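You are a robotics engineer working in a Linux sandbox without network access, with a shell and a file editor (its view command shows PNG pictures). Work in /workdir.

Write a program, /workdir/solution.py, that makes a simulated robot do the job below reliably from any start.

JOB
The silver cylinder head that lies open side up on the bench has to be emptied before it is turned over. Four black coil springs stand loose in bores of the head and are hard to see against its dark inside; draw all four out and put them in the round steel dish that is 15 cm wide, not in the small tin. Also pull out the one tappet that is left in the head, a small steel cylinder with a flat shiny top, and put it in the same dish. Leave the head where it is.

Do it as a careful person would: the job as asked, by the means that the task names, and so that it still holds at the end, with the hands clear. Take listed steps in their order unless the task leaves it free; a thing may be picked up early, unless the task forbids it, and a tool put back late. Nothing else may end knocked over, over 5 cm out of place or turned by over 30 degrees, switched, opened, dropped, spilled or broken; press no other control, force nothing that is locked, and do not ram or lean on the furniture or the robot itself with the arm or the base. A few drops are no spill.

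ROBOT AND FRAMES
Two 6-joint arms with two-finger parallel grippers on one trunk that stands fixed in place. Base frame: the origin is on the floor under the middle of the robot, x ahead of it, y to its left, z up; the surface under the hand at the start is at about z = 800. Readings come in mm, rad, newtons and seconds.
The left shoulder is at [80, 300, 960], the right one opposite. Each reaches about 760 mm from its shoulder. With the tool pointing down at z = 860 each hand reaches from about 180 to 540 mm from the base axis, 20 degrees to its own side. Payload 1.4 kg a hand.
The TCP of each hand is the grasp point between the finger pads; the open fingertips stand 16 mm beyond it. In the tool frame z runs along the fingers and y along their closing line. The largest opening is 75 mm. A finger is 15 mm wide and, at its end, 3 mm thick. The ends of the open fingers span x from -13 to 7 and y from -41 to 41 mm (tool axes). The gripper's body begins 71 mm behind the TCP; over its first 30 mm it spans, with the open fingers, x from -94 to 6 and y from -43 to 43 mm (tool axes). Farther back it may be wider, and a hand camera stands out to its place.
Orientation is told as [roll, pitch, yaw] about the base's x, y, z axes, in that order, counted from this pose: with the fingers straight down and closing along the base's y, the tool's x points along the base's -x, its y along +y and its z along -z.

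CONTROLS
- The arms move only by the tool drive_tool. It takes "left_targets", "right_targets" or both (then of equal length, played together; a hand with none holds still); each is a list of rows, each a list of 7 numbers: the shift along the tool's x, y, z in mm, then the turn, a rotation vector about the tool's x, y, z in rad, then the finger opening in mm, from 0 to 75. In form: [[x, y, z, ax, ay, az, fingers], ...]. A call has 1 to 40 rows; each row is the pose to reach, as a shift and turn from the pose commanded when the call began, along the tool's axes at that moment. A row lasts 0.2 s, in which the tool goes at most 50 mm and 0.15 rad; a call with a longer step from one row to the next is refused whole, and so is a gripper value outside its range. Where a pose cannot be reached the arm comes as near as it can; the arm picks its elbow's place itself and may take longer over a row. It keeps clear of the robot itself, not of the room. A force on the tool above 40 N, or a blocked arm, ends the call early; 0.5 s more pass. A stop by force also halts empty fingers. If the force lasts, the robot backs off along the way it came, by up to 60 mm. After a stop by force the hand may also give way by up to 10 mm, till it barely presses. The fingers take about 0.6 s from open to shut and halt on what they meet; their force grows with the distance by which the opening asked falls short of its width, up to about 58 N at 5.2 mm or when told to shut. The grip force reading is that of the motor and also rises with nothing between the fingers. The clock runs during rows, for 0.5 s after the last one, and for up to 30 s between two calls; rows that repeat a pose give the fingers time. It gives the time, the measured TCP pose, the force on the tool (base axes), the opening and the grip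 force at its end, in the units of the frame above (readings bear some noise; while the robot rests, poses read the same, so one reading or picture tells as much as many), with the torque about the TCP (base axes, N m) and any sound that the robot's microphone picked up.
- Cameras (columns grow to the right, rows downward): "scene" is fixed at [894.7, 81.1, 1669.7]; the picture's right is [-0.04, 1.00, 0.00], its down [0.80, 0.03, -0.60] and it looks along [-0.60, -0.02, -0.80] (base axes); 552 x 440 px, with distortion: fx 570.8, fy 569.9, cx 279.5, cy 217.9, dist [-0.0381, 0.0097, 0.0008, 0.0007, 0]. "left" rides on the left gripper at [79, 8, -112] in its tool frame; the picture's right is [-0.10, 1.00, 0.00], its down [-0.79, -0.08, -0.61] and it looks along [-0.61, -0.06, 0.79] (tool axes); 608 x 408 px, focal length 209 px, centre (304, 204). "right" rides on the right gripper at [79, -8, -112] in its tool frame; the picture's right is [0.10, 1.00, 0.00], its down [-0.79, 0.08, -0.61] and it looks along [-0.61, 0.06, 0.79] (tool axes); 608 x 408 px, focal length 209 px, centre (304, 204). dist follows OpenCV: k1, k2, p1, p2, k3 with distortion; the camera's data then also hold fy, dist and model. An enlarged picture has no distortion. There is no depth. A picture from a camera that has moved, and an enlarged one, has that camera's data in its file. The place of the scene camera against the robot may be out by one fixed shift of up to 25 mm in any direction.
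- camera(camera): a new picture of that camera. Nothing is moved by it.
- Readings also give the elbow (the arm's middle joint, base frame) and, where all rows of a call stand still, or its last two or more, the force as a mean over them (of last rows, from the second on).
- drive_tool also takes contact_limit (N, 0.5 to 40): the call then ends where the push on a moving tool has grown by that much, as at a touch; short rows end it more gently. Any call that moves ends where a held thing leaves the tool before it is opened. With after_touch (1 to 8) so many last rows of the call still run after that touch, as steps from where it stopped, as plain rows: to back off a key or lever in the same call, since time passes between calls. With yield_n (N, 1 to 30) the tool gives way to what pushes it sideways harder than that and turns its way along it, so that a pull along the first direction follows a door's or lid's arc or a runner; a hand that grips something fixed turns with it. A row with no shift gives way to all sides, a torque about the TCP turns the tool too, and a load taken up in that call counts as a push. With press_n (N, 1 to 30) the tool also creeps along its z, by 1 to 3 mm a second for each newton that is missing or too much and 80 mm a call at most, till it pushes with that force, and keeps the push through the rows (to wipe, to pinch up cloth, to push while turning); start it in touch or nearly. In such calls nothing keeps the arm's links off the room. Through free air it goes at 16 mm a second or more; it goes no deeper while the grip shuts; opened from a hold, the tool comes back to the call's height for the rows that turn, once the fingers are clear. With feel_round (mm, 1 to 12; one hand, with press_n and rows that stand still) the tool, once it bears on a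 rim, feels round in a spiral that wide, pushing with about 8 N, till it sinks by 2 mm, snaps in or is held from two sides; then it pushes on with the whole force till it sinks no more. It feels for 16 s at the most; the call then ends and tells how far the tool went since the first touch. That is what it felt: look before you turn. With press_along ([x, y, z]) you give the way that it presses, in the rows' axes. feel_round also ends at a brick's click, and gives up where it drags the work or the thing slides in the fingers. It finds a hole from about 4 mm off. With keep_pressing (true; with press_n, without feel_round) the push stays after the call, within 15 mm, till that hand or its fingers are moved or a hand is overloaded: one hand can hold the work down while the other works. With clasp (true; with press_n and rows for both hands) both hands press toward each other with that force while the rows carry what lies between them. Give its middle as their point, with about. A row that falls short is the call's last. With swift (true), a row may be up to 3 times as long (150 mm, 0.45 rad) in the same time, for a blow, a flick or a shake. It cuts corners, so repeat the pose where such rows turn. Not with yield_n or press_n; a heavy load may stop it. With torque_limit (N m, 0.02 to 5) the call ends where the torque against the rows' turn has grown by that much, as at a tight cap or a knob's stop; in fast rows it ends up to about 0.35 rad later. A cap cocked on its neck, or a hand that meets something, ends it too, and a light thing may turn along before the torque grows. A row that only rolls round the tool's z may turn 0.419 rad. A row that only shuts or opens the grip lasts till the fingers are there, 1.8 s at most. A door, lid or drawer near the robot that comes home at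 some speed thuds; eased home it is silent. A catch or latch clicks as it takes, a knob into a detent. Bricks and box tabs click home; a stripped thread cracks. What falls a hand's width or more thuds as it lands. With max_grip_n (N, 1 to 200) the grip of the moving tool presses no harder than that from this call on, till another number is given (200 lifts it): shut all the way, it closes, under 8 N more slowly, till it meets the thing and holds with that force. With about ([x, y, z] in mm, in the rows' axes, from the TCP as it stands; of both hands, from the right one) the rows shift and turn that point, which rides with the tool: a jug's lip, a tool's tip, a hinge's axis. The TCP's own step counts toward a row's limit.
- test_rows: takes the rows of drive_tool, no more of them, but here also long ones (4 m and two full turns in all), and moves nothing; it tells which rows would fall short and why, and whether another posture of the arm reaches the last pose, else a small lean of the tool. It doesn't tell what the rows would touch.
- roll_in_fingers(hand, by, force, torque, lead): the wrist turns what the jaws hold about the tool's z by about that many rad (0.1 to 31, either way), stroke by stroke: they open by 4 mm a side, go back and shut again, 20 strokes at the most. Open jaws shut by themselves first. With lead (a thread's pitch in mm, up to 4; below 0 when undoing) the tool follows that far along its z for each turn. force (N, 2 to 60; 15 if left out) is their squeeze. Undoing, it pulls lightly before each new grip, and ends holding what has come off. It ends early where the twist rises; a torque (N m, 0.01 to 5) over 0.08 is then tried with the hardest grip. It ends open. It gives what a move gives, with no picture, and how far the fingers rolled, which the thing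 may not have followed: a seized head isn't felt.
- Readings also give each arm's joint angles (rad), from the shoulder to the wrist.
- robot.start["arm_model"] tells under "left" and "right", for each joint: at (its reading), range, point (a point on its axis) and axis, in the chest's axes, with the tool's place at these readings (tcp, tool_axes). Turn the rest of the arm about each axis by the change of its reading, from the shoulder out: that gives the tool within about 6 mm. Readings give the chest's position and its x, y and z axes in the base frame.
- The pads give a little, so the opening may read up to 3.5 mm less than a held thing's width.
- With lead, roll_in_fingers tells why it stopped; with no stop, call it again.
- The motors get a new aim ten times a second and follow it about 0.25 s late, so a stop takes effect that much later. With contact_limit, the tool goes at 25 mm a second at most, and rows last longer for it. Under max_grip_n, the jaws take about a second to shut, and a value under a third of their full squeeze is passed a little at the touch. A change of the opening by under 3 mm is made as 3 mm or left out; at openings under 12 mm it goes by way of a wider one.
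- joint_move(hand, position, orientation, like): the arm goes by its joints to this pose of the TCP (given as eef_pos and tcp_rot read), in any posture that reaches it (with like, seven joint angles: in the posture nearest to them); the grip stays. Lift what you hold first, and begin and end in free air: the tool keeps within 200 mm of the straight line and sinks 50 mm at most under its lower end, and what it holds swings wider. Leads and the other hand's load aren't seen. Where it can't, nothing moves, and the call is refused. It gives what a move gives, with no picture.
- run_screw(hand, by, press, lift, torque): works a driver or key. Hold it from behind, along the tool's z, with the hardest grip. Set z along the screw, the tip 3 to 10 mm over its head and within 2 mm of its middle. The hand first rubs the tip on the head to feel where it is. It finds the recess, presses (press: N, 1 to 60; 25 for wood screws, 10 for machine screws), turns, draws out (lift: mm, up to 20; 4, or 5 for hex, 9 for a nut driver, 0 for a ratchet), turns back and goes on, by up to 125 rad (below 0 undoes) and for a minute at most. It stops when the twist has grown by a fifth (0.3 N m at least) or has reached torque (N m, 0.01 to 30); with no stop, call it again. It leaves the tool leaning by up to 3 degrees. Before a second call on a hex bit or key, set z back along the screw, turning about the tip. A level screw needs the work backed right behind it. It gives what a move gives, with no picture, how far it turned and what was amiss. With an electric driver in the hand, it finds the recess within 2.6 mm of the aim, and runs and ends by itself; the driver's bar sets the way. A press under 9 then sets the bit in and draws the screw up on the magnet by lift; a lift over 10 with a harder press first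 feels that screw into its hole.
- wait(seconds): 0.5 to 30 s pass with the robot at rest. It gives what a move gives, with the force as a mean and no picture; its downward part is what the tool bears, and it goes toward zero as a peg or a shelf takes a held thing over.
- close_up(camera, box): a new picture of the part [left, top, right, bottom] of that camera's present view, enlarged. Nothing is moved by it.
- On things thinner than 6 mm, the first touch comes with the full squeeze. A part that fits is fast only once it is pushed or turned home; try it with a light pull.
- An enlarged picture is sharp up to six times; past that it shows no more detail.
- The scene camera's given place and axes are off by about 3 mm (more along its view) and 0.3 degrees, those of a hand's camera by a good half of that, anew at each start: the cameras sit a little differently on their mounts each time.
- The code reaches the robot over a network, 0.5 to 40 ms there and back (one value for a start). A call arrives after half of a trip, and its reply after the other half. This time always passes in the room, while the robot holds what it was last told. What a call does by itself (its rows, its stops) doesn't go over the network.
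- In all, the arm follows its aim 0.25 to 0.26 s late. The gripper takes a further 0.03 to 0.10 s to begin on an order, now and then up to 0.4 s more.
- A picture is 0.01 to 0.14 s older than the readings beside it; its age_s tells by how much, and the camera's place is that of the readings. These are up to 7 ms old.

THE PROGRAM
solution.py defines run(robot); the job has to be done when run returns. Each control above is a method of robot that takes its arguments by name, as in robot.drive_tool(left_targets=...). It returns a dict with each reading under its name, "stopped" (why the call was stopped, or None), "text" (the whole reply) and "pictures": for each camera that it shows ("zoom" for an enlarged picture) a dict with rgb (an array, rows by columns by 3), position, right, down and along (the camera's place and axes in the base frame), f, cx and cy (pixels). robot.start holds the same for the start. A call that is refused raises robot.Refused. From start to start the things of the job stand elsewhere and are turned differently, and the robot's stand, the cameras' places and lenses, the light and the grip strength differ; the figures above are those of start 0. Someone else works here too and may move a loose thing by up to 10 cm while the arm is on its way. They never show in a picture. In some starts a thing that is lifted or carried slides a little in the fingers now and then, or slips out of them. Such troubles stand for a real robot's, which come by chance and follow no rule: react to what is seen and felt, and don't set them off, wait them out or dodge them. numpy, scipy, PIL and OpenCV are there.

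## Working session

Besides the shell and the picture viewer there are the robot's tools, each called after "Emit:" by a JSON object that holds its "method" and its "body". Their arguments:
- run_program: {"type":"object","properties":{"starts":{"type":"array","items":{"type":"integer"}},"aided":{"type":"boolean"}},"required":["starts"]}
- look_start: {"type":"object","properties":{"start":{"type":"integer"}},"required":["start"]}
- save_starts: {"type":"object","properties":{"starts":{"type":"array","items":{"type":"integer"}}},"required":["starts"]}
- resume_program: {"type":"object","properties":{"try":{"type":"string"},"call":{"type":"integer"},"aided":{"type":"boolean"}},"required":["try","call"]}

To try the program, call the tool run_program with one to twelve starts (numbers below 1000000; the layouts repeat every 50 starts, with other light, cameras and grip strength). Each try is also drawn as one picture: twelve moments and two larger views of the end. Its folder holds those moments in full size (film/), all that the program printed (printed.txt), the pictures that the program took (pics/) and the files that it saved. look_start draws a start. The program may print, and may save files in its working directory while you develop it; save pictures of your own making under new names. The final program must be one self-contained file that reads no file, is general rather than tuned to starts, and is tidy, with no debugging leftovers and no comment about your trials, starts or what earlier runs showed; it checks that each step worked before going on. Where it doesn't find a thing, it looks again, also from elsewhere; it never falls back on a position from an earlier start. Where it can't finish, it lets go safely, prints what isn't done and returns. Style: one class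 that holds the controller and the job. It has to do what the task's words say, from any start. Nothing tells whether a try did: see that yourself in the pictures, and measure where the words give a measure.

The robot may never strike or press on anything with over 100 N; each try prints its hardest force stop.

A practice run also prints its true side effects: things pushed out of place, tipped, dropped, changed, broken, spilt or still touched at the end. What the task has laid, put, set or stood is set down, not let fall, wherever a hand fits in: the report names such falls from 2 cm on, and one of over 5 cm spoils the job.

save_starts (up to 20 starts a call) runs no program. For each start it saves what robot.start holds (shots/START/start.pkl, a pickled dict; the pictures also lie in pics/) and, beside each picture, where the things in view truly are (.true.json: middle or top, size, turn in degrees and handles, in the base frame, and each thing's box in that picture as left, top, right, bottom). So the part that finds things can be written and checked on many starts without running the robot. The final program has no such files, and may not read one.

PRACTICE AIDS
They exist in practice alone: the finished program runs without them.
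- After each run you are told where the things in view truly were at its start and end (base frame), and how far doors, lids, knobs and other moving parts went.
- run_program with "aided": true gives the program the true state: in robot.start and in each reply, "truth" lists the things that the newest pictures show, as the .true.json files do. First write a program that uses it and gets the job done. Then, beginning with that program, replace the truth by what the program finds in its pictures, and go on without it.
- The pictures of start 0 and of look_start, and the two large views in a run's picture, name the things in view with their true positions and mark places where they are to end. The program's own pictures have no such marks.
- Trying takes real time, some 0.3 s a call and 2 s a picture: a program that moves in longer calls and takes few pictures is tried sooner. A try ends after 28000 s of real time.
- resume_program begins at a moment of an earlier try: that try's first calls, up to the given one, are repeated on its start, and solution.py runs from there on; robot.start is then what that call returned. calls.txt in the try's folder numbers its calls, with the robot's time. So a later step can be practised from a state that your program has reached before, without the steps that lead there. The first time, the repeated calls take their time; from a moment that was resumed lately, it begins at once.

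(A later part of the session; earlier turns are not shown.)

View /workdir/dev/v.png

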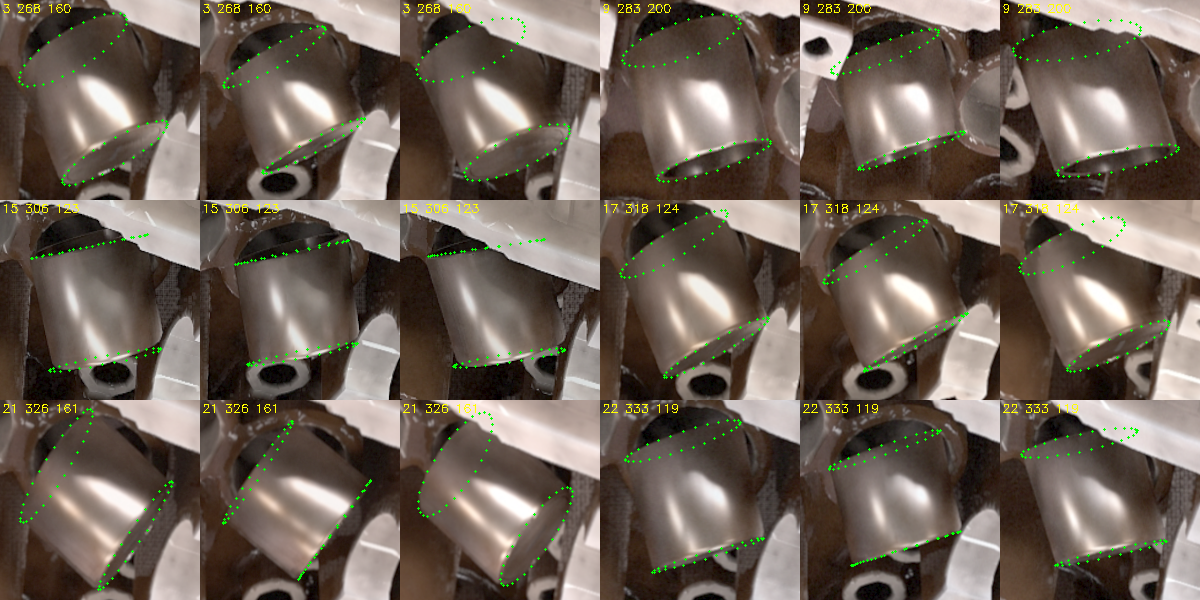

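```bash
cd /workdir; ls; ls dev | head -100; wc -l dev/core.py
```

```text
__pycache__
dev
pics
runs
shots
solution.py
start0
ba.pkl
ba.py
chk.py
circ.py
clr.py
clr2.py
cmp2.py
cmp_end.py
core.py
core_t.py
core_v1.py
core_v10.py
core_v2.py
core_v3.py
core_v4.py
core_v5.py
core_v6.py
core_v7.py
core_v8.py
core_v9.py
db.py
dn.sh
dt.sh
ends.py
err.pkl
exp.py
exp2.py
exp_drop.py
exp_drop2.py
exp_drop3.py
exp_drop4.py
exp_drop5.py
exp_stray.py
final.py
final_v1.py
fing.py
fp.py
fs.py
hand.pkl
ho.py
hs.py
hs2.py
jo.py
jo2.py
jo3.py
jo4.py
jq.py
lay.py
lib0.py
m0.png
m1.png
m2.png
m3.png
meas.py
mg.py
mg2.py
mk.sh
mont.py
o1.txt
o2.txt
o3.txt
o4.txt
rect.py
rep.py
rp.py
rq.py
seq.py
sl.py
st.py
st10.py
st11.py
st12.py
st2.py
st3.py
st4.py
st5.py
st6.py
st7.py
st8.py
st9.py
strays.pkl
summ.py
syn.py
t1.py
t1.txt
t119.py
t119b.py
t2.py
t3.py
t4.py
tap0.pkl
tap1.pkl
tap3.pkl
tb.py
tc.py
td.py
td2.py
tf.py
tg.py
tg2.py
1257 dev/core.py
```

```bash
cd /workdir; sed -n 1,420p dev/core.py
```

```text
"""Empties the cylinder head: four springs and a tappet go from their bores into the steel dish.

The hand cameras are fitted to the edges of the head and of the dish, which corrects the arms' readings.
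Lengths are in mm and angles in rad."""
from itertools import product
from types import SimpleNamespace

import cv2
import numpy as np
from scipy.optimize import least_squares
from scipy.spatial.distance import cdist
from scipy.spatial.transform import Rotation

UP = np.array([0., 0., 1.])
TOOL_DOWN = np.diag([-1., 1., -1.])
JOINTS = [0, 1, 3, 4, 5, 6]
# How far each joint may be from its reading, as a standard deviation.
JOINT_DOUBT = np.radians([0.7, 0.7, 1., 5., 3., 3.])
BENCH_Z = 800.
PLAN_STEP = 3.
PLAN = np.stack(np.meshgrid(np.arange(250, 950, PLAN_STEP), np.arange(-650, 650, PLAN_STEP), [0.], indexing="ij"),
                -1)[:, :, 0]

# The head's own frame: z = 0 is its gasket face, y runs along the first row of bores.
GASKET_Z = BENCH_Z + 130.
SADDLES = (-175.1, -87.55, 0., 87.55, 177.1)
ROWS = (0., 97.6)
SCALLOP = ((-33.2, 6), (-33.2, 21), (-37.8, 38), (-37.8, 49.5), (-33.2, 66), (-33.2, 81.5))
BORES = np.array([[x, y + d, 0.] for x in ROWS for y in SADDLES[:4] for d in (26.3, 61.3)])
BORE_TOP, BORE_FLOOR = -22., -35.
# draw: how far from its end the right hand's pads hold a part; take: how far the left fingers reach over it;
# bare: how much of its free end may show clear of the right fingers;
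# leaning: how far aside and how high its middle is when it leans in a bore's mouth;
# guesses, least_score: how thoroughly it is sought when astray, and from which score on it counts as seen.
SPRING = SimpleNamespace(name="spring", count=4, radius=11.4, length=43., opening=31., draw=7., take=21.,
                         bare=(26.7, 21, 16, 11), leaning=(8.5, -11.4), guesses=6000, least_score=0.045)
TAPPET = SimpleNamespace(name="tappet", count=1, radius=13.9, length=24., opening=34., draw=2., take=15.,
                         bare=(14.9,), leaning=(3., -13.), guesses=30000, least_score=0.095)
COIL_PITCH = 6.4
# In tool axes: the lowest corner of the fingers, and the place on the pads that a part's axis is to cross.
FINGERTIP, PAD = np.array([6.5, 0., 16.]), np.array([1., 0., 11.5])

DISH_RADIUS, DISH_FLOOR_RADIUS, DISH_RIM_Z, DISH_DEPTH = 74., 62., BENCH_Z + 42., 28.5
# Where the parts are stood in the dish, in their order: away from the shoulder and across.
SPOTS = ((30., -21.), (30., 21.), (-3., -37.), (-3., 36.), (-23., 0.))

# Parts pass from hand to hand end to end, with the fingers crossed and the left camera facing the ceiling.
MEETING = np.array([490., 15., 1180.])
PASS_WAY = np.array([np.cos(1.7), np.sin(1.7), 0.])
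LEFT_LEAN = np.cos(0.85) * np.cross(PASS_WAY, UP) + np.sin(0.85) * UP
RIGHT_LEAN = np.cross(PASS_WAY, LEFT_LEAN)
TAKE_TILT = 0.7
PASS_BOX = (179, 53, 429, 221)
# How far the part is taken to have swivelled in the right fingers, offer by offer.
SWIVELS = (0., 0.6, -0.6, 0.)

REST = {"left": np.array([430., 260., 1100.]), "right": np.array([430., -260., 1100.])}
MOST_GRASPS, MOST_SETBACKS = 6, 14


def unit(v):
    return v / (np.linalg.norm(v, axis=-1, keepdims=True) + 1e-12)


def turn(vector):
    return cv2.Rodrigues(np.asarray(vector, float))[0]


def blurred(image, width):
    return cv2.GaussianBlur(image.astype(np.float32), (0, 0), width)


def turn_vector(matrix):
    return Rotation.from_matrix(matrix).as_rotvec()


def eased(count):
    shares = np.arange(1, count + 1) / count
    return shares - 0.3 * np.sin(2 * np.pi * shares) / (2 * np.pi)


def heading(azimuth):
    return np.stack([np.cos(azimuth), np.sin(azimuth), 0 * azimuth], -1)


def attitude(azimuth, tilt):
    """Tool axes with a level closing line and the fingers leaning out from straight down."""
    return turn(azimuth * UP) @ turn([0., -tilt, 0.]) @ TOOL_DOWN


def holding(way, lean, tilt):
    """Tool axes that point a part along way, if it was gripped with that tilt."""
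    return np.column_stack([-lean, np.cross(lean, way), way]) @ turn([0., -tilt, 0.])


def giving_tilt(tilt):
    """A part's tilt in the right fingers, as far as the arm can make up for it; below 0 with the hand rolled over."""
    return np.clip(tilt, 0.3, 1.4) if tilt > -0.1 else np.clip(tilt, -0.8, -0.3)


# ---------------------------------------------------------------- pictures

def make_view(picture):
    axes = np.array([picture["right"], picture["down"], picture["along"]]).T
    rgb = np.asarray(picture["rgb"])
    grey = cv2.GaussianBlur(rgb.astype(np.float32).mean(2), (0, 0), 0.5)
    free = np.zeros(grey.shape, np.uint8)
    free[2:-2, 2:-2] = 1
    return SimpleNamespace(rgb=rgb, grey=grey, free=free, f=picture["f"],
                           centre=np.array([picture["cx"], picture["cy"]]) - 0.5,
                           size=np.array(grey.shape[::-1]),
                           position=np.array(picture["position"], float),
                           axes=Rotation.from_matrix(axes).as_matrix())


def pitched(view, pitch):
    """The view as it would be if the camera looked higher by pitch than it is thought to."""
    axes = turn(pitch * unit(np.cross(view.axes[:, 2], UP))) @ view.axes
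    return SimpleNamespace(**{**vars(view), "axes": axes})


def pixels(view, in_camera):
    return in_camera[..., :2] / np.maximum(in_camera[..., 2:], 1.) * view.f + view.centre


def project(view, points):
    return pixels(view, (points - view.position) @ view.axes)


def sample(image, at, border=0.):
    flat = np.ascontiguousarray(at.reshape(-1, at.shape[-2], 2), np.float32)
    values = cv2.remap(image, flat, None, cv2.INTER_LINEAR, borderValue=border)
    return values.reshape(at.shape[:-1] + image.shape[2:])


def hand_hulls(opening):
    """Corner points of the two fingers and of the gripper's body, in tool axes."""
    finger = np.array([[6.5, 0, 16], [-6, 0, 16], [6.5, 3, 16], [-6, 3, 16], [6.5, 0, -60],
                       [6.5, 25, -55], [-70, 25, -55], [-70, 0, -60]]) + [0, opening / 2, 0]
    body = np.array([[x, y, z] for x in (-94, 8) for y in (-62, 62) for z in (-56, -80)], float)
    return finger, finger * [1, -1, 1], body


def hide_hand(view, position, axes, opening, margin=0.04):
    for hull in hand_hulls(opening):
        at = np.clip(project(view, position + hull @ axes.T), -5000, 5000)
        outline = cv2.convexHull(at.astype(np.int32))
        cv2.fillConvexPoly(view.free, outline, 0)
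        cv2.polylines(view.free, [outline], True, 0, max(1, int(view.f * margin)))


def find_edges(view, at, normal, reach, signed):
    """Offset and strength of the best edge along each normal; signed: bright to dark only."""
    steps = np.arange(-reach - 1, reach + 1.01, 0.25)
    line = at[:, None] + normal[:, None] * steps[:, None]
    if signed:
        profile = sample(view.grey, line)
        step = profile[:, :-8] - profile[:, 8:]
    else:
        profile = sample(view.rgb, line).astype(np.float32)
        step = np.abs(profile[:, :-8] - profile[:, 8:]).mean(2)
    steps, row = steps[4:-4], np.arange(len(at))
    best = np.clip(np.argmax(step * (1 - 0.4 * (steps / reach) ** 2), 1), 1, len(steps) - 2)
    for _ in range(2):
        climb = 1 * (step[row, best + 1] > step[row, best]) - (step[row, best - 1] > step[row, best])
        best = np.clip(best + climb, 1, len(steps) - 2)
    before, peak, after = (step[row, best + k] for k in (-1, 0, 1))
    shift = np.clip((before - after) / np.minimum(2 * (before - 2 * peak + after), -1e-3), -1, 1)
    return steps[best] + 0.25 * shift, peak


def fit_outline(view, outline, guess, spread, reaches, signed=True, contrast=50.):
    """Fit the parameters of outline(x) -> (points, tangents, outward) in camera axes to edges.

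    Returns the parameters, the summed weight of the edges that agree, and their share."""
    x, spread, bloom = np.array(guess, float), np.array(spread, float), 0.
    for reach in reaches:
        points, tangent, outward = outline(x)
        at = pixels(view, points)
        normal = unit((pixels(view, points + 0.5 * tangent) - at)[:, ::-1] * [1, -1])
        across = ((pixels(view, points + outward) - at) * normal).sum(1)
        normal *= np.sign(across)[:, None]
        seen = (points[:, 2] > 30) & (sample(view.free, at[None])[0] > 0)
        if seen.sum() < 12:
            return x, 0., 0.
        at, normal = at[seen], normal[seen]
        offset, strength = find_edges(view, at, normal, reach, signed)
        worth = np.clip(strength / contrast - 0.3, 0, 1)
        worth *= np.clip(2.3 * np.abs(across[seen]), 0.2, 1)
        slopes = [((pixels(view, outline(x + d)[0][seen]) - at) * normal).sum(1) * 100
                  for d in np.diag(spread / 100)]
        slopes = np.column_stack(slopes + [np.full(len(at), 0.3 * signed)])
        pull = np.r_[(x - guess) / spread, 0.]
        change = np.r_[np.zeros(len(x)), bloom]
        for _ in range(5):
            weight = worth / (1 + ((offset - slopes @ change) / (0.35 * reach)) ** 2) ** 2
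            weighted = slopes.T * weight
            change = np.linalg.solve(weighted @ slopes + np.eye(len(pull)), weighted @ offset - pull)
        x, bloom = x + change[:-1] * spread, change[-1]
    return x, weight.sum(), weight.mean()


def seen_from(view, axes, origin):
    return view.axes.T @ axes, view.axes.T @ (origin - view.position)


def fit_pose(view, edges, axes, origin, spread, reaches, **options):
    """Refine a thing's pose in camera axes by its edges; spread: turns of the camera, shifts of the thing."""
    points, tangent, outward = (part @ axes.T for part in edges)

    def outline(x):
        turned = turn(x[:3]).T
        return (points + origin + axes @ x[3:]) @ turned, tangent @ turned, outward @ turned

    x, support, share = fit_outline(view, outline, np.zeros(6), spread, reaches, **options)
    return SimpleNamespace(axes=turn(x[:3]) @ axes, origin=turn(x[:3]) @ (origin + axes @ x[3:]),
                           support=support, share=share)


def best_fit(fits):
    return max(fits, key=lambda fit: fit.support)


def from_above(view, image, height, border):
    """The image spread out over the plan of the bench, as if all of it lay at one height."""
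    return sample(image, project(view, PLAN + height * UP), border)


# ---------------------------------------------------------------- the head

def head_edges():
    """Points on the edges of the bright gasket face and saddles, with the way to the dark side."""
    edges = []

    def line(start, end, dark, spacing):
        start, end = np.array(start, float), np.array(end, float)
        count = max(1, int(np.linalg.norm(end - start) / spacing))
        edges.extend((start + (end - start) * (k + 0.5) / count, dark) for k in range(count))

    def hole(x, y):
        for angle in np.arange(8) * np.pi / 4:
            out = np.array([np.cos(angle), np.sin(angle)])
            edges.append(([x, y] + 3.1 * out, -out))

    for y in SADDLES:
        for row in ROWS:
            for side in (-1, 1):
                hole(row + side * 18.85, y)
                line((row + side * 24.5, y - 6), (row + side * 24.5, y + 6), (side, 0), 3)
                for face in (-1, 1):
                    line((row + side * 14, y + face * 6.8), (row + side * 24, y + face * 6.8), (0, face), 3)
    for y in SADDLES[1:4] + (187.1,):
        hole(-42, y)
        hole(149.4, y)
    for y in SADDLES[:4]:
        for (x0, y0), (x1, y1) in zip(SCALLOP, SCALLOP[1:]):
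            line((x0, y + y0), (x1, y + y1), unit(np.array([y1 - y0, x0 - x1])), 6)
        line((141.65, y + 6), (141.65, y + 81), (-1, 0), 7)
    line((-25, 189.2), (135, 189.2), (0, -1), 7)
    line((20, -184.9), (78, -184.9), (0, 1), 7)
    points, dark = (np.pad(np.array(column, float), ((0, 0), (0, 1))) for column in zip(*edges))
    return points, np.cross(UP, dark), dark


def head_patches():
    """Points of the head's top that are bright (weight above 0) or dark (below 0)."""
    rim = [(x, y) for x in (-38.5, 146) for y in np.arange(-180, 190, 9)]
    rim += [(x, y) for y in (-190, 194) for x in np.arange(-30, 141, 9)]
    posts = [(row + x, y + d) for y in SADDLES for row in ROWS for x in (-22, -15, 15, 22) for d in (-4, 4)]
    dark = [(x, y + d) for y in SADDLES[:4] for d in np.arange(18, 72, 10.5)
            for x in (-25, -12, 22, 35, 48, 61, 74, 122, 132)]
    dark += [(x, y) for y in SADDLES for x in (36, 48, 60)]
    weights = np.repeat([1., 1.2, -1.], [len(rim), len(posts), len(dark)])
    return np.pad(np.array(rim + posts + dark, float), ((0, 0), (0, 1))), weights


def head_posts():
    """Upright posts (x, y, top, radius) that stand for the head's rim, saddles, plug tubes and bores."""
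    rim = [(x, y, 0, 6.5) for y in np.arange(-190, 196, 4)
           for x in (np.interp(y % SADDLES[3], *np.transpose(SCALLOP)[::-1]) - 6.5, 148.2)]
    rim += [(x, y, 0, 6.5) for y in (-191.4, 195.7) for x in np.arange(-38, 148, 4)]
    saddles = [(row + x, y + d, -np.sqrt(max(12.5 ** 2 - (abs(x) + 3) ** 2, 0)), 3)
               for row in ROWS for y in SADDLES for x in np.linspace(-21.5, 21.5, 15) for d in (-3.8, 3.8)]
    tubes = [(48.4, y, 0, 14.7) for y in (-131, -43.7, 43.7, 131)] + [(x, y, BORE_TOP - 2, 17) for x, y, _ in BORES]
    return np.array(rim + saddles + tubes)


HEAD_EDGES, HEAD_PATCHES, HEAD_POSTS = head_edges(), head_patches(), head_posts()


def whiteness(view):
    least = view.rgb.min(2).astype(np.float32)
    white = np.clip((least - 45) / max(0.7 * np.percentile(least, 98) - 45, 20), 0, 1).astype(np.float32)
    white[view.free == 0] = 0.3
    return white


def head_guesses(view, axes, origin, spread):
    """The most head-like poses (in camera axes) round a prior one, by a narrowing random search."""
    points, weights = HEAD_PATCHES
    in_camera = points @ axes.T + origin
    at = pixels(view, in_camera)
    near = (in_camera[:, 2] > 30) & (at > -40).all(1) & (at < view.size + 40).all(1)
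    points, weights = points[near].astype(np.float32), weights[near]
    if min((weights > 0).sum(), (weights < 0).sum()) < 20:
        return []
    weights = weights / np.where(weights > 0, weights[weights > 0].sum(), -weights[weights < 0].sum())
    white, random = whiteness(view), np.random.default_rng(0)
    changes = random.normal(size=(6000, 6)) * spread
    for blur, scatter, keep in ((4, .35, 150), (2.5, .2, 100), (1.5, .1, 60), (1, .05, 40), (1, 0, 8)):
        turns = Rotation.from_rotvec(changes[:, :3]).as_matrix()
        all_axes = turns @ axes
        origins = np.einsum("nij,nj->ni", turns, origin + changes[:, 3:] @ axes.T)
        at = pixels(view, points @ all_axes.transpose(0, 2, 1).astype(np.float32)
                    + origins[:, None].astype(np.float32))
        score = sample(cv2.GaussianBlur(white, (0, 0), blur), at, 0.3) @ weights
        best = np.argsort(0.002 * ((changes / spread) ** 2).sum(1) - score)[:keep]
        children = np.repeat(changes[best], 3000 // keep, 0)
        changes = np.vstack([changes[best], children + random.normal(size=children.shape) * spread * scatter])
    return list(zip(all_axes[best], origins[best]))


def locate_head(view, axes, origin, slack):
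    """The head's pose in camera axes, if it is within about slack of a pose in the base frame."""
    prior, spread = seen_from(view, axes, origin), [0.1] * 3 + [15] * 3
    guesses = [prior] + head_guesses(view, *prior, np.repeat([slack / 200, slack], 3))
    best = best_fit(fit_pose(view, HEAD_EDGES, *guess, spread, (7, 5, 3.5, 2.5, 2, 2)) for guess in guesses)
    return fit_pose(view, HEAD_EDGES, best.axes, best.origin, spread, (2.5, 2, 2, 1.5, 1.5))


def head_places(views):
    """The likeliest pairs of a view and a pose of the head anywhere on the bench."""
    points, weights = HEAD_PATCHES
    places = []
    for view in views:
        white = cv2.GaussianBlur(from_above(view, whiteness(view), GASKET_Z, 0.3) - 0.3, (0, 0), 1.5)
        for yaw in np.arange(72) * np.pi / 36:
            axes, kernel = turn(yaw * UP), np.zeros((181, 181), np.float32)
            cells = 90 + np.round(points @ axes.T / PLAN_STEP).astype(int)
            np.add.at(kernel, (cells[:, 0], cells[:, 1]), weights)
            score = cv2.filter2D(white, -1, kernel, borderType=cv2.BORDER_CONSTANT)
            places.append((score.max(), view, axes, PLAN.reshape(-1, 3)[score.argmax()] + GASKET_Z * UP))
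    return [place[1:] for place in sorted(places, key=lambda place: -place[0])[:14]]


def bore_looks(view, axes, origin, bore):
    """How grey a bore's mouth is and how bright the place of a tappet's top, against the gasket face."""
    def colours(points):
        return sample(view.rgb.astype(np.float32), project(view, origin + points[None] @ axes.T), (np.nan,) * 3)[0]

    points, weights = HEAD_PATCHES
    face = np.nanmedian(colours(points[weights > 0]), 0)
    rings = [radius * heading(np.arange(2 * radius) * np.pi / radius) + bore for radius in (3, 6, 9, 12)]
    mouth = colours(np.vstack(rings) + BORE_TOP * UP) / face
    top = colours(np.vstack(rings[:3]) + (BORE_FLOOR + TAPPET.length) * UP) / face
    return np.percentile(mouth @ [-1, 0, 2], 70), np.percentile(top[:, 0], 25)


def seat(part, bore):
    return bore + (BORE_FLOOR + part.length / 2) * UP


def stance(part, middle, axis=UP, spare=0.):
    """How a part stands or lies, the posts that stand for it, and the opening that fits round it."""
    side = unit(np.cross(axis, [0.6, 0.8, 0.01]))
    ring = (part.radius - 3) * heading(np.arange(16) * np.pi / 8) @ [side, np.cross(axis, side), axis]
    skin = np.vstack([middle + ring + height * axis for height in np.linspace(-0.5, 0.5, 8) * part.length])
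    return SimpleNamespace(part=part, middle=middle, axis=axis, opening=part.opening + spare,
                           posts=np.column_stack([skin + 3 * np.hypot(*axis[:2]) * UP, np.full(len(skin), 3)]))


def doubled_slope(slope, faint):
    """A slope of brightness with its angle doubled; its size is near 1 unless it is faint."""
    return slope ** 2 / (np.abs(slope) ** 2 + faint ** 2)


def spring_map(view):
    """For each pixel: the doubled slope of brightness, the fine stripes, and whether it is bare metal."""
    grey = blurred(np.log(view.grey + 15), 0.8)
    metal = cv2.dilate(view.grey, np.ones((3, 3))) > 0.6 * np.percentile(view.grey, 90)
    down, right = np.gradient(grey) * ~metal
    doubled = doubled_slope(right + 1j * down, 0.04)
    stripes = np.clip(grey - blurred(grey, 6), -0.3, 0.3) * ~metal
    return np.dstack([doubled.real, doubled.imag, stripes, metal])


def tappet_map(view):
    """For each pixel: the doubled slope of brightness, without that of smooth shading."""
    grey = np.log(view.grey + 15)
    down, right = np.gradient(blurred(grey, 1) - blurred(grey, 3))
    doubled = doubled_slope(right + 1j * down, 0.015)
    return np.dstack([doubled.real, doubled.imag])


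def along_lines(view, image, middles, axes, points, onward):
    """A map's values on lines that ride on parts (x facing the camera, z to the near end), and its edges along them."""
    sight = view.position - middles
    axes = axes * np.sign((axes * sight).sum(1, keepdims=True))
    side = unit(np.cross(axes, sight))
    frames = (np.stack([np.cross(side, axes), side, axes, -sight], 1) @ view.axes).astype(np.float32)
    at, ahead = (pixels(view, np.insert(line, 3, 1, 1).astype(np.float32) @ frames) for line in (points, onward))
    seen = sample(image, at)
    return seen, -(seen[..., 0] + 1j * seen[..., 1]) * (unit(ahead - at) @ [1, -1j]) ** 2


def spring_scores(view, image, middles, axes):
    """How well the picture shows wire on the near side and near end of springs with these middles and axes."""
    height, angle = np.array([(height, angle) for height in range(-20, 21, 2) for angle in np.linspace(-3, 3, 19)
                              if abs(angle) < 1.4 or height > 13]).T
    wire = (10.5 * heading(angle + step) + np.outer(height + step, UP) for step in (0, 0.05))
    seen, edge = along_lines(view, image, middles, axes, *wire)
    wave = np.exp(1j * (2 * np.pi * height / COIL_PITCH - angle))
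    return 2 * np.abs((seen[..., 2] * wave).mean(1)) + (edge.real - 0.65 * np.abs(edge) - 0.45 * seen[..., 3]).mean(1)


def tappet_scores(view, image, middles, axes):
    """How well the picture shows the near end and the outline of tappets with these middles and axes."""
    half, radius = TAPPET.length / 2, TAPPET.radius - 0.5
    ring = radius + np.resize([0.4, -0.9], (36, 1))
    lines = (np.vstack([ring * heading(np.arange(36) * np.pi / 18 + step) + half * UP,
```

```bash
cd /workdir; sed -n 420,840p dev/core.py
```

```text
    lines = (np.vstack([ring * heading(np.arange(36) * np.pi / 18 + step) + half * UP,
                        radius * heading(np.linspace(-1.4, 1.4, 15) + step) - half * UP,
                        *(radius * heading(angle) + np.outer(np.arange(1 - half, half, 2) + 10 * step, UP)
                          for angle in (-1.48, 1.48))]) for step in (0, 0.05))
    edge = along_lines(view, image, middles, axes, *lines)[1]
    fit = edge.real - 0.3 * np.abs(edge) - 0.15
    side_on = np.linalg.norm(np.cross(axes, unit(view.position - middles)), axis=1)
    shown = np.clip(2 * side_on - 0.6, 0, 1) * np.clip((middles[:, 2] - BORE_TOP) / 6, 0, 1)
    return (fit[:, :36].mean(1) + shown * fit[:, 36:].mean(1)) / 2


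def best_pose(part, views, centre, spread, liking, axis=np.zeros(3)):
    """Middle, axis and score of the pose that the views and a liking favour most, by a narrowing random search."""
    make_map, scores = (spring_map, spring_scores) if part is SPRING else (tappet_map, tappet_scores)
    random, maps = np.random.default_rng(0), [make_map(view) for view in views]
    guesses = np.r_[centre, axis] + random.normal(size=(part.guesses, 6)) * np.r_[spread, 0.3, 0.3, 0.3]
    for scatter, keep, blur in ((3, 300, 3), (2, 150, 2.4), (1.2, 80, 1.8), (0.7, 40, 1.4), (0.4, 15, 1.4), (0, 1, 1.4)):
        middles, axes = guesses[:, :3], unit(guesses[:, 3:])
        score = np.mean([scores(view, blurred(image, blur), middles, axes) for view, image in zip(views, maps)], 0)
        best = np.argsort(0.01 * (((middles - centre) / spread) ** 2).sum(1) - liking(middles, axes) - score)[:keep]
        children = np.repeat(np.hstack([middles, axes])[best], 2400 // keep, 0)
        guesses = children + random.normal(size=children.shape) * scatter * np.repeat([1, 0.06], 3)
    return middles[best[0]], axes[best[0]], score[best[0]]


def locate_stray(part, views, near, others):
    """Middle and upward axis of a part that lies anyhow near a place, most likely leaning in a bore's mouth."""
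    def liking(middles, axes):
        mouths = middles - part.leaning[0] * unit(axes * axes[:, 2:] * [1, 1, 0]) - part.leaning[1] * UP
        overlap = sum(np.maximum(24 - np.linalg.norm((middles - other)[:, :2], axis=1), 0) for other in others)
        off = np.minimum(cdist(mouths, BORES), cdist(middles, seat(part, BORES)) + 40 * (1 - np.abs(axes[:, 2:])))
        return 0.035 * np.exp(-(off.min(1) / 3.5) ** 2) - 0.03 * overlap

    middle, axis, score = best_pose(part, views, near + (part.length / 2 - 28.5) * UP, [18, 17, 8], liking)
    return middle, axis * np.sign(axis[2]), score


# ---------------------------------------------------------------- the dish

def clear_of_rim(floor, camera, margin):
    """Which points of the floor show to a camera; both are given from the rim's middle."""
    sight = floor + (camera - floor) * DISH_DEPTH / (camera[2] + DISH_DEPTH)
    return np.linalg.norm(sight, axis=-1) < DISH_RADIUS - margin


def dish_edges(camera):
    """The rim, and as much of the floor's edge as shows from a camera at this offset from the rim's middle."""
    out = heading(np.arange(90) * np.pi / 45)
    floor = DISH_FLOOR_RADIUS * out - DISH_DEPTH * UP
    shown = clear_of_rim(floor, camera, 2)
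    outward = np.vstack([out, out[shown]])
    return np.vstack([DISH_RADIUS * out, floor[shown]]), np.cross(UP, outward), outward


def locate_dish(view, middle):
    """The dish's pose in camera axes, if its rim's middle is near a point in the base frame."""
    axes, origin = seen_from(view, np.eye(3), middle)
    for slack in (8, 5):
        reaches = np.geomspace(max(slack * view.f / np.linalg.norm(origin), 3), 2, 6)
        fit = fit_pose(view, dish_edges(-origin @ axes), axes, origin, [0.04] * 3 + [15, 15, 3], reaches,
                       signed=False, contrast=20.)
        axes, origin = fit.axes, fit.origin
    return fit


def dish_places(view):
    """The likeliest places for the rim's middle anywhere on the bench."""
    grey = np.where(view.free > 0, np.log(view.grey + 20), np.nan).astype(np.float32)
    along_x, along_y = np.gradient(from_above(view, grey, DISH_RIM_Z, np.nan))
    slope = np.nan_to_num(along_x + 1j * along_y)
    doubled = doubled_slope(slope, 0.06)
    offset = PLAN_STEP * (np.arange(-30, 31)[:, None] + 1j * np.arange(-30, 31))
    ring = np.exp(2j * np.angle(offset) - ((np.abs(offset) - DISH_RADIUS + 3) / 8) ** 2)
    score = sum(cv2.filter2D(part(doubled), -1, part(ring), borderType=cv2.BORDER_CONSTANT)
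                for part in (np.real, np.imag))
    peaks = np.flatnonzero(score == cv2.dilate(score, np.ones((9, 9))))
    return PLAN.reshape(-1, 3)[peaks[np.argsort(-score.flat[peaks])[:5]]] + DISH_RIM_Z * UP


def covered_points(view, dish):
    """The points of the dish's smooth floor, one to a square mm, that are hidden by things with sharp detail."""
    plan = np.stack(np.meshgrid(*[np.arange(-60, 60, 0.5)] * 2, [-DISH_DEPTH]), -1)[:, :, 0]
    floor = np.log(sample(view.grey, project(view, dish + plan)) + 20)
    sharp = np.abs(cv2.GaussianBlur(floor, (0, 0), 1) - cv2.GaussianBlur(floor, (0, 0), 3)) > 0.05
    sharp &= clear_of_rim(plan, view.position - dish, 7)
    sharp &= np.linalg.norm(plan[..., :2], axis=2) < DISH_FLOOR_RADIUS - 7
    filled = cv2.morphologyEx(sharp.astype(np.uint8), cv2.MORPH_CLOSE, np.ones((13, 13)))
    return plan[::2, ::2][cv2.morphologyEx(filled, cv2.MORPH_OPEN, np.ones((7, 7)))[::2, ::2] > 0]


def free_spot(part, usual, covered):
    """The usual spot or, if a part now stands there, the one nearby where part and fingers have the most room."""
    def cost(spot):
        in_the_way = (np.abs(covered - spot + [4, 0]) < [part.radius + 4, part.radius + 3]).all(1).sum()
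        return max(in_the_way - 60, 0) + np.linalg.norm(spot - usual)

    others = [spot for spot in np.array(list(product(range(-24, 37, 3), range(-36, 37, 3)))) if spot @ spot < 37 ** 2]
    return min([np.array(usual), *others], key=cost)


# ---------------------------------------------------------------- the fingers and what they hold

def finger_points(opening):
    """Points on both faces of both fingers, in tool axes."""
    z = np.arange(16, -31, -2.)
    back = np.interp(z, [-30, -18, -6, 6, 14, 16], [-45.5, -35.8, -26.2, -15.9, -6.5, -4.5])
    thickness = np.interp(z, [-28, -20, -8, 4, 16], [14.8, 11.5, 7, 5, 3])
    return np.vstack([np.column_stack([x, side * (opening / 2 + face), z])
                      for x in np.linspace(back, 6.5, 6) for side in (-1, 1) for face in (0 * z, thickness)])


def clearance(points, posts):
    """How far the points stay from the posts when they are lowered to their places."""
    gaps = cdist(points[:, :2], posts[:, :2]) - posts[:, 3]
    return np.maximum(gaps, points[:, 2:] - posts[:, 2]).min(initial=np.inf)


def finger_outline(opening):
    """The outline of the fingers' ends as their own camera sees it, with the way into the fingers."""
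    outer = np.array([[6.5, 3.0, 15], [6.5, 3.9, 10], [6.5, 5.0, 4], [6.5, 6.0, -2], [6.5, 7.0, -8],
                      [6.5, 8.9, -14], [6.5, 11.5, -20], [6.5, 14.8, -28]])
    end = np.array([[6.5, 0.4, 16], [6.5, 2.2, 16]])
    tip = np.array([[5.5, -0.1, 16], [-3.5, -0.1, 16]])
    inner = np.array([[-6.5, 0, 14], [-15.9, 0.3, 6], [-26.2, 0.8, -6], [-35.8, 1.3, -18], [-45.5, 1.8, -30]])
    parts = []
    for corners, inward, count in ((outer, (0, -1, 0), 4), (end, (0, 0, -1), 3),
                                   (tip, (0, 1, 0), 6), (inner, (0, 1, 0), 6)):
        for a, b in zip(corners, corners[1:]):
            parts += [(a + (b - a) * (k + 0.5) / count + [0, opening / 2, 0], unit(b - a), inward)
                      for k in range(count)]
    one = np.array(parts, float)
    return np.vstack([one, one * [1, -1, 1]]).transpose(1, 0, 2)


def rays(view, at):
    return np.concatenate([(at - view.centre) / view.f, np.ones_like(at[..., :1])], -1) @ view.axes.T


def change_between(view, empty):
    """How much each pixel differs from the empty view, allowing for exposure and for a drift of the camera."""
    now, before = (np.log(cv2.GaussianBlur(v.rgb.astype(np.float32), (0, 0), 1.) + 20) for v in (view, empty))
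    now -= np.median(now - before, axis=(0, 1))
    room = view.position + 1200 * rays(view, np.stack(np.meshgrid(*map(np.arange, view.size)), -1).astype(float))
    drifted, near = sample(before, np.clip(project(empty, room), 0, empty.size - 1)), np.ones((5, 5))
    return np.min([np.maximum(now - cv2.dilate(image, near), cv2.erode(image, near) - now).max(2)
                   for image in (before, drifted)], 0)


def narrowest(points):
    """The least width of nearly upright points, their middle and lower end, and the ways across and along them."""
    hull = cv2.convexHull(points.astype(np.float32))[:, 0]
    angles = np.arange(-0.6, 0.61, 0.01)
    across = np.column_stack([np.cos(angles), -np.sin(angles)])
    across = across[np.argmin(np.ptp(hull @ across.T, axis=0))]
    along = np.array([-across[1], across[0]])
    width = np.ptp(hull @ across)
    return width, (hull @ across).min() + width / 2, (hull @ along).min(), across, along


def find_part_end(view, empty, part, end, axis):
    """The middle of the free end of a part that has come into the empty view near end, held from the left."""
    foot = end + axis * ((view.position - end) @ axis)
    distance, ahead = np.linalg.norm(foot - view.position), unit(foot - view.position)
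    side = np.cross(axis, ahead)
    grid = np.stack(np.meshgrid(np.arange(-62, 62, 0.2), np.arange(-45, 55, 0.2) + (end - foot) @ axis), -1)
    change = sample(change_between(view, empty), project(view, foot + grid @ [side, axis]))
    mask = change > np.maximum(0.14, 0.35 * cv2.dilate(change, np.ones((9, 9))))
    mask = cv2.morphologyEx(mask.astype(np.uint8), cv2.MORPH_OPEN, np.ones((6, 6)))
    count, labels, stats, _ = cv2.connectedComponentsWithStats(cv2.dilate(mask, np.ones((15, 15))))
    if count < 2:
        return None
    points = grid[(labels == 1 + np.argmax(stats[1:, cv2.CC_STAT_AREA])) & (mask > 0)]
    corner = points[np.argmin(points @ [0.7, 1])]
    points = points[points[:, 0] < corner[0] + 2 * part.radius + 12]
    heights = points[:, 1] - points[:, 1].min()
    ends = [narrowest(points[heights < length]) for length in part.bare]
    widest = 1.15 * max(ends[-1][0], 1.8 * part.radius)
    width, middle, tip, across, along = next(end for end in ends if end[0] < widest)
    scale = np.hypot(2 * part.radius / width, part.radius / distance)
    tip *= scale + np.sign(tip) * part.radius / distance
    if not 0.75 < scale < 1.33:
        return None
    return view.position + ahead * distance * scale + (across * middle * scale + along * tip) @ [side, axis]


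def find_tappet_end(view, end, axis):
    """The same for a tappet that may be held at any angle, by its edges alone."""
    half = TAPPET.length / 2
    middle, found, score = best_pose(TAPPET, [view], end + half * axis, [12] * 3, lambda *pose: 0, -axis)
    return middle - half * found * np.sign(found @ axis) if score > 0.17 else None


class HeadEmptier:
    """The right hand draws the parts out of the head; the left takes them over and stands them in the dish."""

    def __init__(self, robot):
        self.robot = robot
        self.state = robot.start
        self.arms = {hand: self.make_arm(hand) for hand in ("left", "right")}
        self.head_axes = self.head_origin = self.dish = None
        self.in_bores = [None] * len(BORES)
        self.grasps = [[] for _ in BORES]
        self.emptied = set()
        self.hands_offset = np.zeros(3)
        self.due = [SPRING] * SPRING.count + [TAPPET] * TAPPET.count
        self.sent, self.stood, self.covered = None, 0, np.zeros((0, 3))
        self.setbacks = 0

    # ------------------------------------------------------------ kinematics

    def make_arm(self, hand):
        model, chest = self.state["arm_model"][hand], np.array(self.state["chest position"])
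        return SimpleNamespace(
            at=np.array(model["at"])[JOINTS], limits=np.array(model["range"])[JOINTS],
            points=np.array(model["point"])[JOINTS] + chest, axes=unit(np.array(model["axis"])[JOINTS]),
            tcp=np.array(model["tcp"]) + chest,
            tool=Rotation.from_matrix(np.array(model["tool_axes"]).T).as_matrix(),
            command=self.reading(hand), opening=75., load=None, camera=None,
            sightings=[], offsets=np.zeros(6), shift=np.zeros(3), twist=np.eye(3))

    def forward(self, hand, angles):
        arm = self.arms[hand]
        rotation, offset, axes, points = np.eye(3), np.zeros(3), [], []
        for axis, point, angle in zip(arm.axes, arm.points, angles - arm.at):
            axes.append(rotation @ axis)
            points.append(rotation @ point + offset)
            joint = turn(axis * angle)
            offset = offset + rotation @ (point - joint @ point)
            rotation = rotation @ joint
        tcp = rotation @ arm.tcp + offset
        return tcp, rotation @ arm.tool, np.vstack([np.cross(axes, tcp - points).T, np.transpose(axes)])

    def inverse(self, hand, position, axes, offsets=0.):
        """Joint angles for a pose and their least room to a limit; the room is below 0 if there are none."""
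        arm, scale = self.arms[hand], np.repeat([1., 200.], 3)
        low, high = arm.limits.T
        low = np.maximum(low, [-9, -9, 0.5, -9, -9, -9])
        angles = np.array([self.bearing(hand, position), 0.8, 1.6, 0., 1.57, 0.])
        for _ in range(50):
            tcp, tool, slopes = self.forward(hand, angles + offsets)
            error = np.r_[position - tcp, turn_vector(axes @ tool.T)] * scale
            if np.linalg.norm(error) < 0.1:
                return angles, min((angles - low).min(), (high - angles).min())
            slopes = slopes * scale[:, None]
            step = np.linalg.solve(slopes.T @ slopes + 25 * np.eye(6), slopes.T @ error)
            angles = np.clip(angles + step * min(1, 0.4 / np.abs(step).max()), low - 0.2, high + 0.2)
        return angles, -1.

    def bearing(self, hand, point):
        offset = point - self.arms[hand].points[0]
        return np.arctan2(offset[1], offset[0])

    def posture(self, hand, position, axes):
        """The joint readings at which the tool truly has a pose, and their least room to a limit."""
        arm = self.arms[hand]
        return self.inverse(hand, position - arm.shift, arm.twist.T @ axes, arm.offsets)

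    def reaches(self, hand, axes, *positions):
        return all(self.posture(hand, position, axes)[1] > 0.15 for position in positions)

    def within_reach(self, hand, position, axes):
        """The position, drawn back toward the shoulder as far as it takes to reach it."""
        nearer = (position - back * heading(self.bearing(hand, position)) for back in range(0, 120, 4))
        return next((place for place in nearer if self.reaches(hand, axes, place)), position)

    # ------------------------------------------------------------ motion

    def reading(self, hand):
        axes = Rotation.from_euler("xyz", self.state[hand + "_tcp_rot"]).as_matrix() @ TOOL_DOWN
        return np.array(self.state[hand + "_eef_pos"], float), axes

    def angles(self, hand):
        return np.array(self.state[hand + "_joint angles"])[JOINTS]

    def pose(self, hand):
        """Where the tool truly is: the reading, corrected by what its camera has seen."""
        arm, (position, axes) = self.arms[hand], self.reading(hand)
        told, true = (self.forward(hand, self.angles(hand) + offsets) for offsets in (0., arm.offsets))
        return position + true[0] - told[0] + arm.shift, arm.twist @ true[1] @ told[1].T @ axes

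    def play(self, hand, path):
        """Command a list of poses, and make sure that nothing was hit or lost on the way."""
        arm = self.arms[hand]
        for first in range(0, len(path), 40):
            poses, (origin, frame) = path[first:first + 40], arm.command
            rows = [[*map(float, np.r_[(position - origin) @ frame, turn_vector(frame.T @ axes)]), arm.opening]
                    for position, axes in poses]
            self.state = self.robot.drive_tool(**{hand + "_targets": rows})
            cut_short = self.state["stopped"] or "out of reach" in self.state["text"]
            arm.command = self.reading(hand) if cut_short else poses[-1]
            self.check_loads()
            if self.state["stopped"]:
                raise RuntimeError(self.state["stopped"])
            if cut_short:
                return

    def check_loads(self):
        for hand, arm in self.arms.items():
            if arm.load and self.state[hand + "_opening"] < arm.load.part.radius:
                part, arm.load = arm.load.part, None
                raise RuntimeError(f"a {part.name} slipped out of the {hand} hand")

    def travel(self, hand, position, axes):
        """Lead the tool to a pose by turning all joints evenly."""
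        start, end = self.inverse(hand, *self.arms[hand].command)[0], self.posture(hand, position, axes)[0]
        count = 3 + int(max(np.abs(end - start).sum() / 0.16, np.abs(end - start).max() / 0.06))
        self.play(hand, [self.forward(hand, start + (end - start) * share)[:2] for share in eased(count)])

    def move(self, hand, position, axes, pace=12.):
        """Lead the tool along a straight line, by about pace mm a row."""
        origin, frame = self.arms[hand].command
        position, axes, _ = self.forward(hand, self.posture(hand, position, axes)[0])
        self.nudge(hand, position - origin, turn_vector(axes @ frame.T), pace)

    def nudge(self, hand, offset, swing=np.zeros(3), pace=12.):
        origin, frame = self.arms[hand].command
        count = 1 + int(1.3 * max(np.linalg.norm(offset), 250 * np.linalg.norm(swing)) / pace)
        self.play(hand, [(origin + offset * share, turn(swing * share) @ frame) for share in eased(count)])

    def rise(self, hand, height):
        position, axes = self.pose(hand)
        self.nudge(hand, self.within_reach(hand, position + height * UP, axes) - position, pace=10.)

    def close_in(self, hand, miss, way, gap):
        """Step to gap short of the goal, but never back along way: the joints jump where they reverse."""
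        self.nudge(hand, miss - way * min(gap, miss @ way), pace=7.)

    def fingertip(self, hand):
        position, axes = self.pose(hand)
        return position + axes @ FINGERTIP

    def set_fingers(self, hand, opening):
        arm = self.arms[hand]
        arm.opening = float(opening)
        self.play(hand, [arm.command] * 2)
        return self.state[hand + "_opening"]

    def grip(self, hand, part, spare=0.):
        """Shut the fingers; tells whether something as wide as the part is between them."""
        return -4.5 < self.set_fingers(hand, 0) - 2 * part.radius < 3 + spare

    def release(self, hand):
        arm = self.arms[hand]
        part, arm.load = arm.load.part, None
        self.set_fingers(hand, 2 * part.radius + 12)

    # ------------------------------------------------------------ looking

    def settle(self):
        """Wait until the arms have come to rest, so that a picture and the readings agree."""
        for _ in range(5):
            before = {hand: self.angles(hand) for hand in self.arms}
            self.state = self.robot.wait(seconds=0.5)
            if all(np.abs(self.angles(hand) - before[hand]).max() < 0.004 for hand in before):
                break
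        self.check_loads()

    def look(self, hand, box=None):
        self.settle()
        if box is None:
            view = make_view(self.robot.camera(camera=hand)["pictures"][hand])
        else:
            view = make_view(self.robot.close_up(camera=hand, box=[int(v) for v in box])["pictures"]["zoom"])
        arm, (position, axes) = self.arms[hand], self.reading(hand)
        view.in_tool = arm.camera or ((view.position - position) @ axes, axes.T @ view.axes)
        position, axes = self.pose(hand)
        view.position, view.axes = position + axes @ view.in_tool[0], axes @ view.in_tool[1]
        if arm.camera:
            hide_hand(view, position, axes, self.state[hand + "_opening"])
        return view

    def calibrate_camera(self, hand):
        """Find where the camera sits on its mount, from the outline of the fingers against the room."""
        best, found = 0., None
        for tilt, azimuth in ((1.65, 0.3), (1.85, 0.), (1.4, 0.15)):
            self.travel(hand, REST[hand], attitude(azimuth, tilt))
            view = self.look(hand, (204, 140, 404, 274))
            points, tangent, inward = finger_outline(self.state[hand + "_opening"])
            place, axes = view.in_tool

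            def outline(x):
                return (points - place - x) @ axes, tangent @ axes, inward @ axes

            offset, _, share = fit_outline(view, outline, np.zeros(3), [4.] * 3, (24, 16, 10, 6, 4, 3, 2.5))
            self.note("mount", hand, offset, share)
            if share >= best:
                best, found = share, (place + offset, axes)
            if share > 0.5:
                break
        self.arms[hand].camera = found

    def aim_camera(self, hand, target, height, swing=1.):
        """Bring the hand's camera to a height over target where the fingers do not hide it."""
        azimuth = swing * self.bearing(hand, target)
        for tilt in np.arange(0.3, 1.3, 0.05):
            axes = attitude(azimuth, tilt)
            position = (target + height * (UP - np.tan(tilt + 0.24) * heading(azimuth))
                        - axes @ self.arms[hand].camera[0])
            if self.reaches(hand, axes, position):
                self.travel(hand, position, axes)
                return

    def look_closely(self, hand, points):
        """An enlarged picture that takes in the points, as far as the camera sees them."""
        place, axes = self.arms[hand].camera
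        position, tool = self.pose(hand)
        lens = self.robot.start["pictures"][hand]
        size = np.array(np.shape(lens["rgb"])[1::-1])
        in_camera = ((points - position) @ tool - place) @ axes
        at = in_camera[:, :2] / np.maximum(in_camera[:, 2:], 1.) * lens["f"] + [lens["cx"], lens["cy"]]
        span = size * np.clip((np.ptp(at, axis=0) / size).max(), 0.2, 1)
        corner = np.clip((at.min(0) + at.max(0) - span) / 2, 0, size - span)
        return self.look(hand, np.r_[corner, corner + span])

    def fit_offsets(self, hand):
        """Joint offsets under which all that the hand has sighted is level and at its known height.

        The position is taken to read right in the posture in which the arm began."""
        arm = self.arms[hand]

        def shift(offsets):
```

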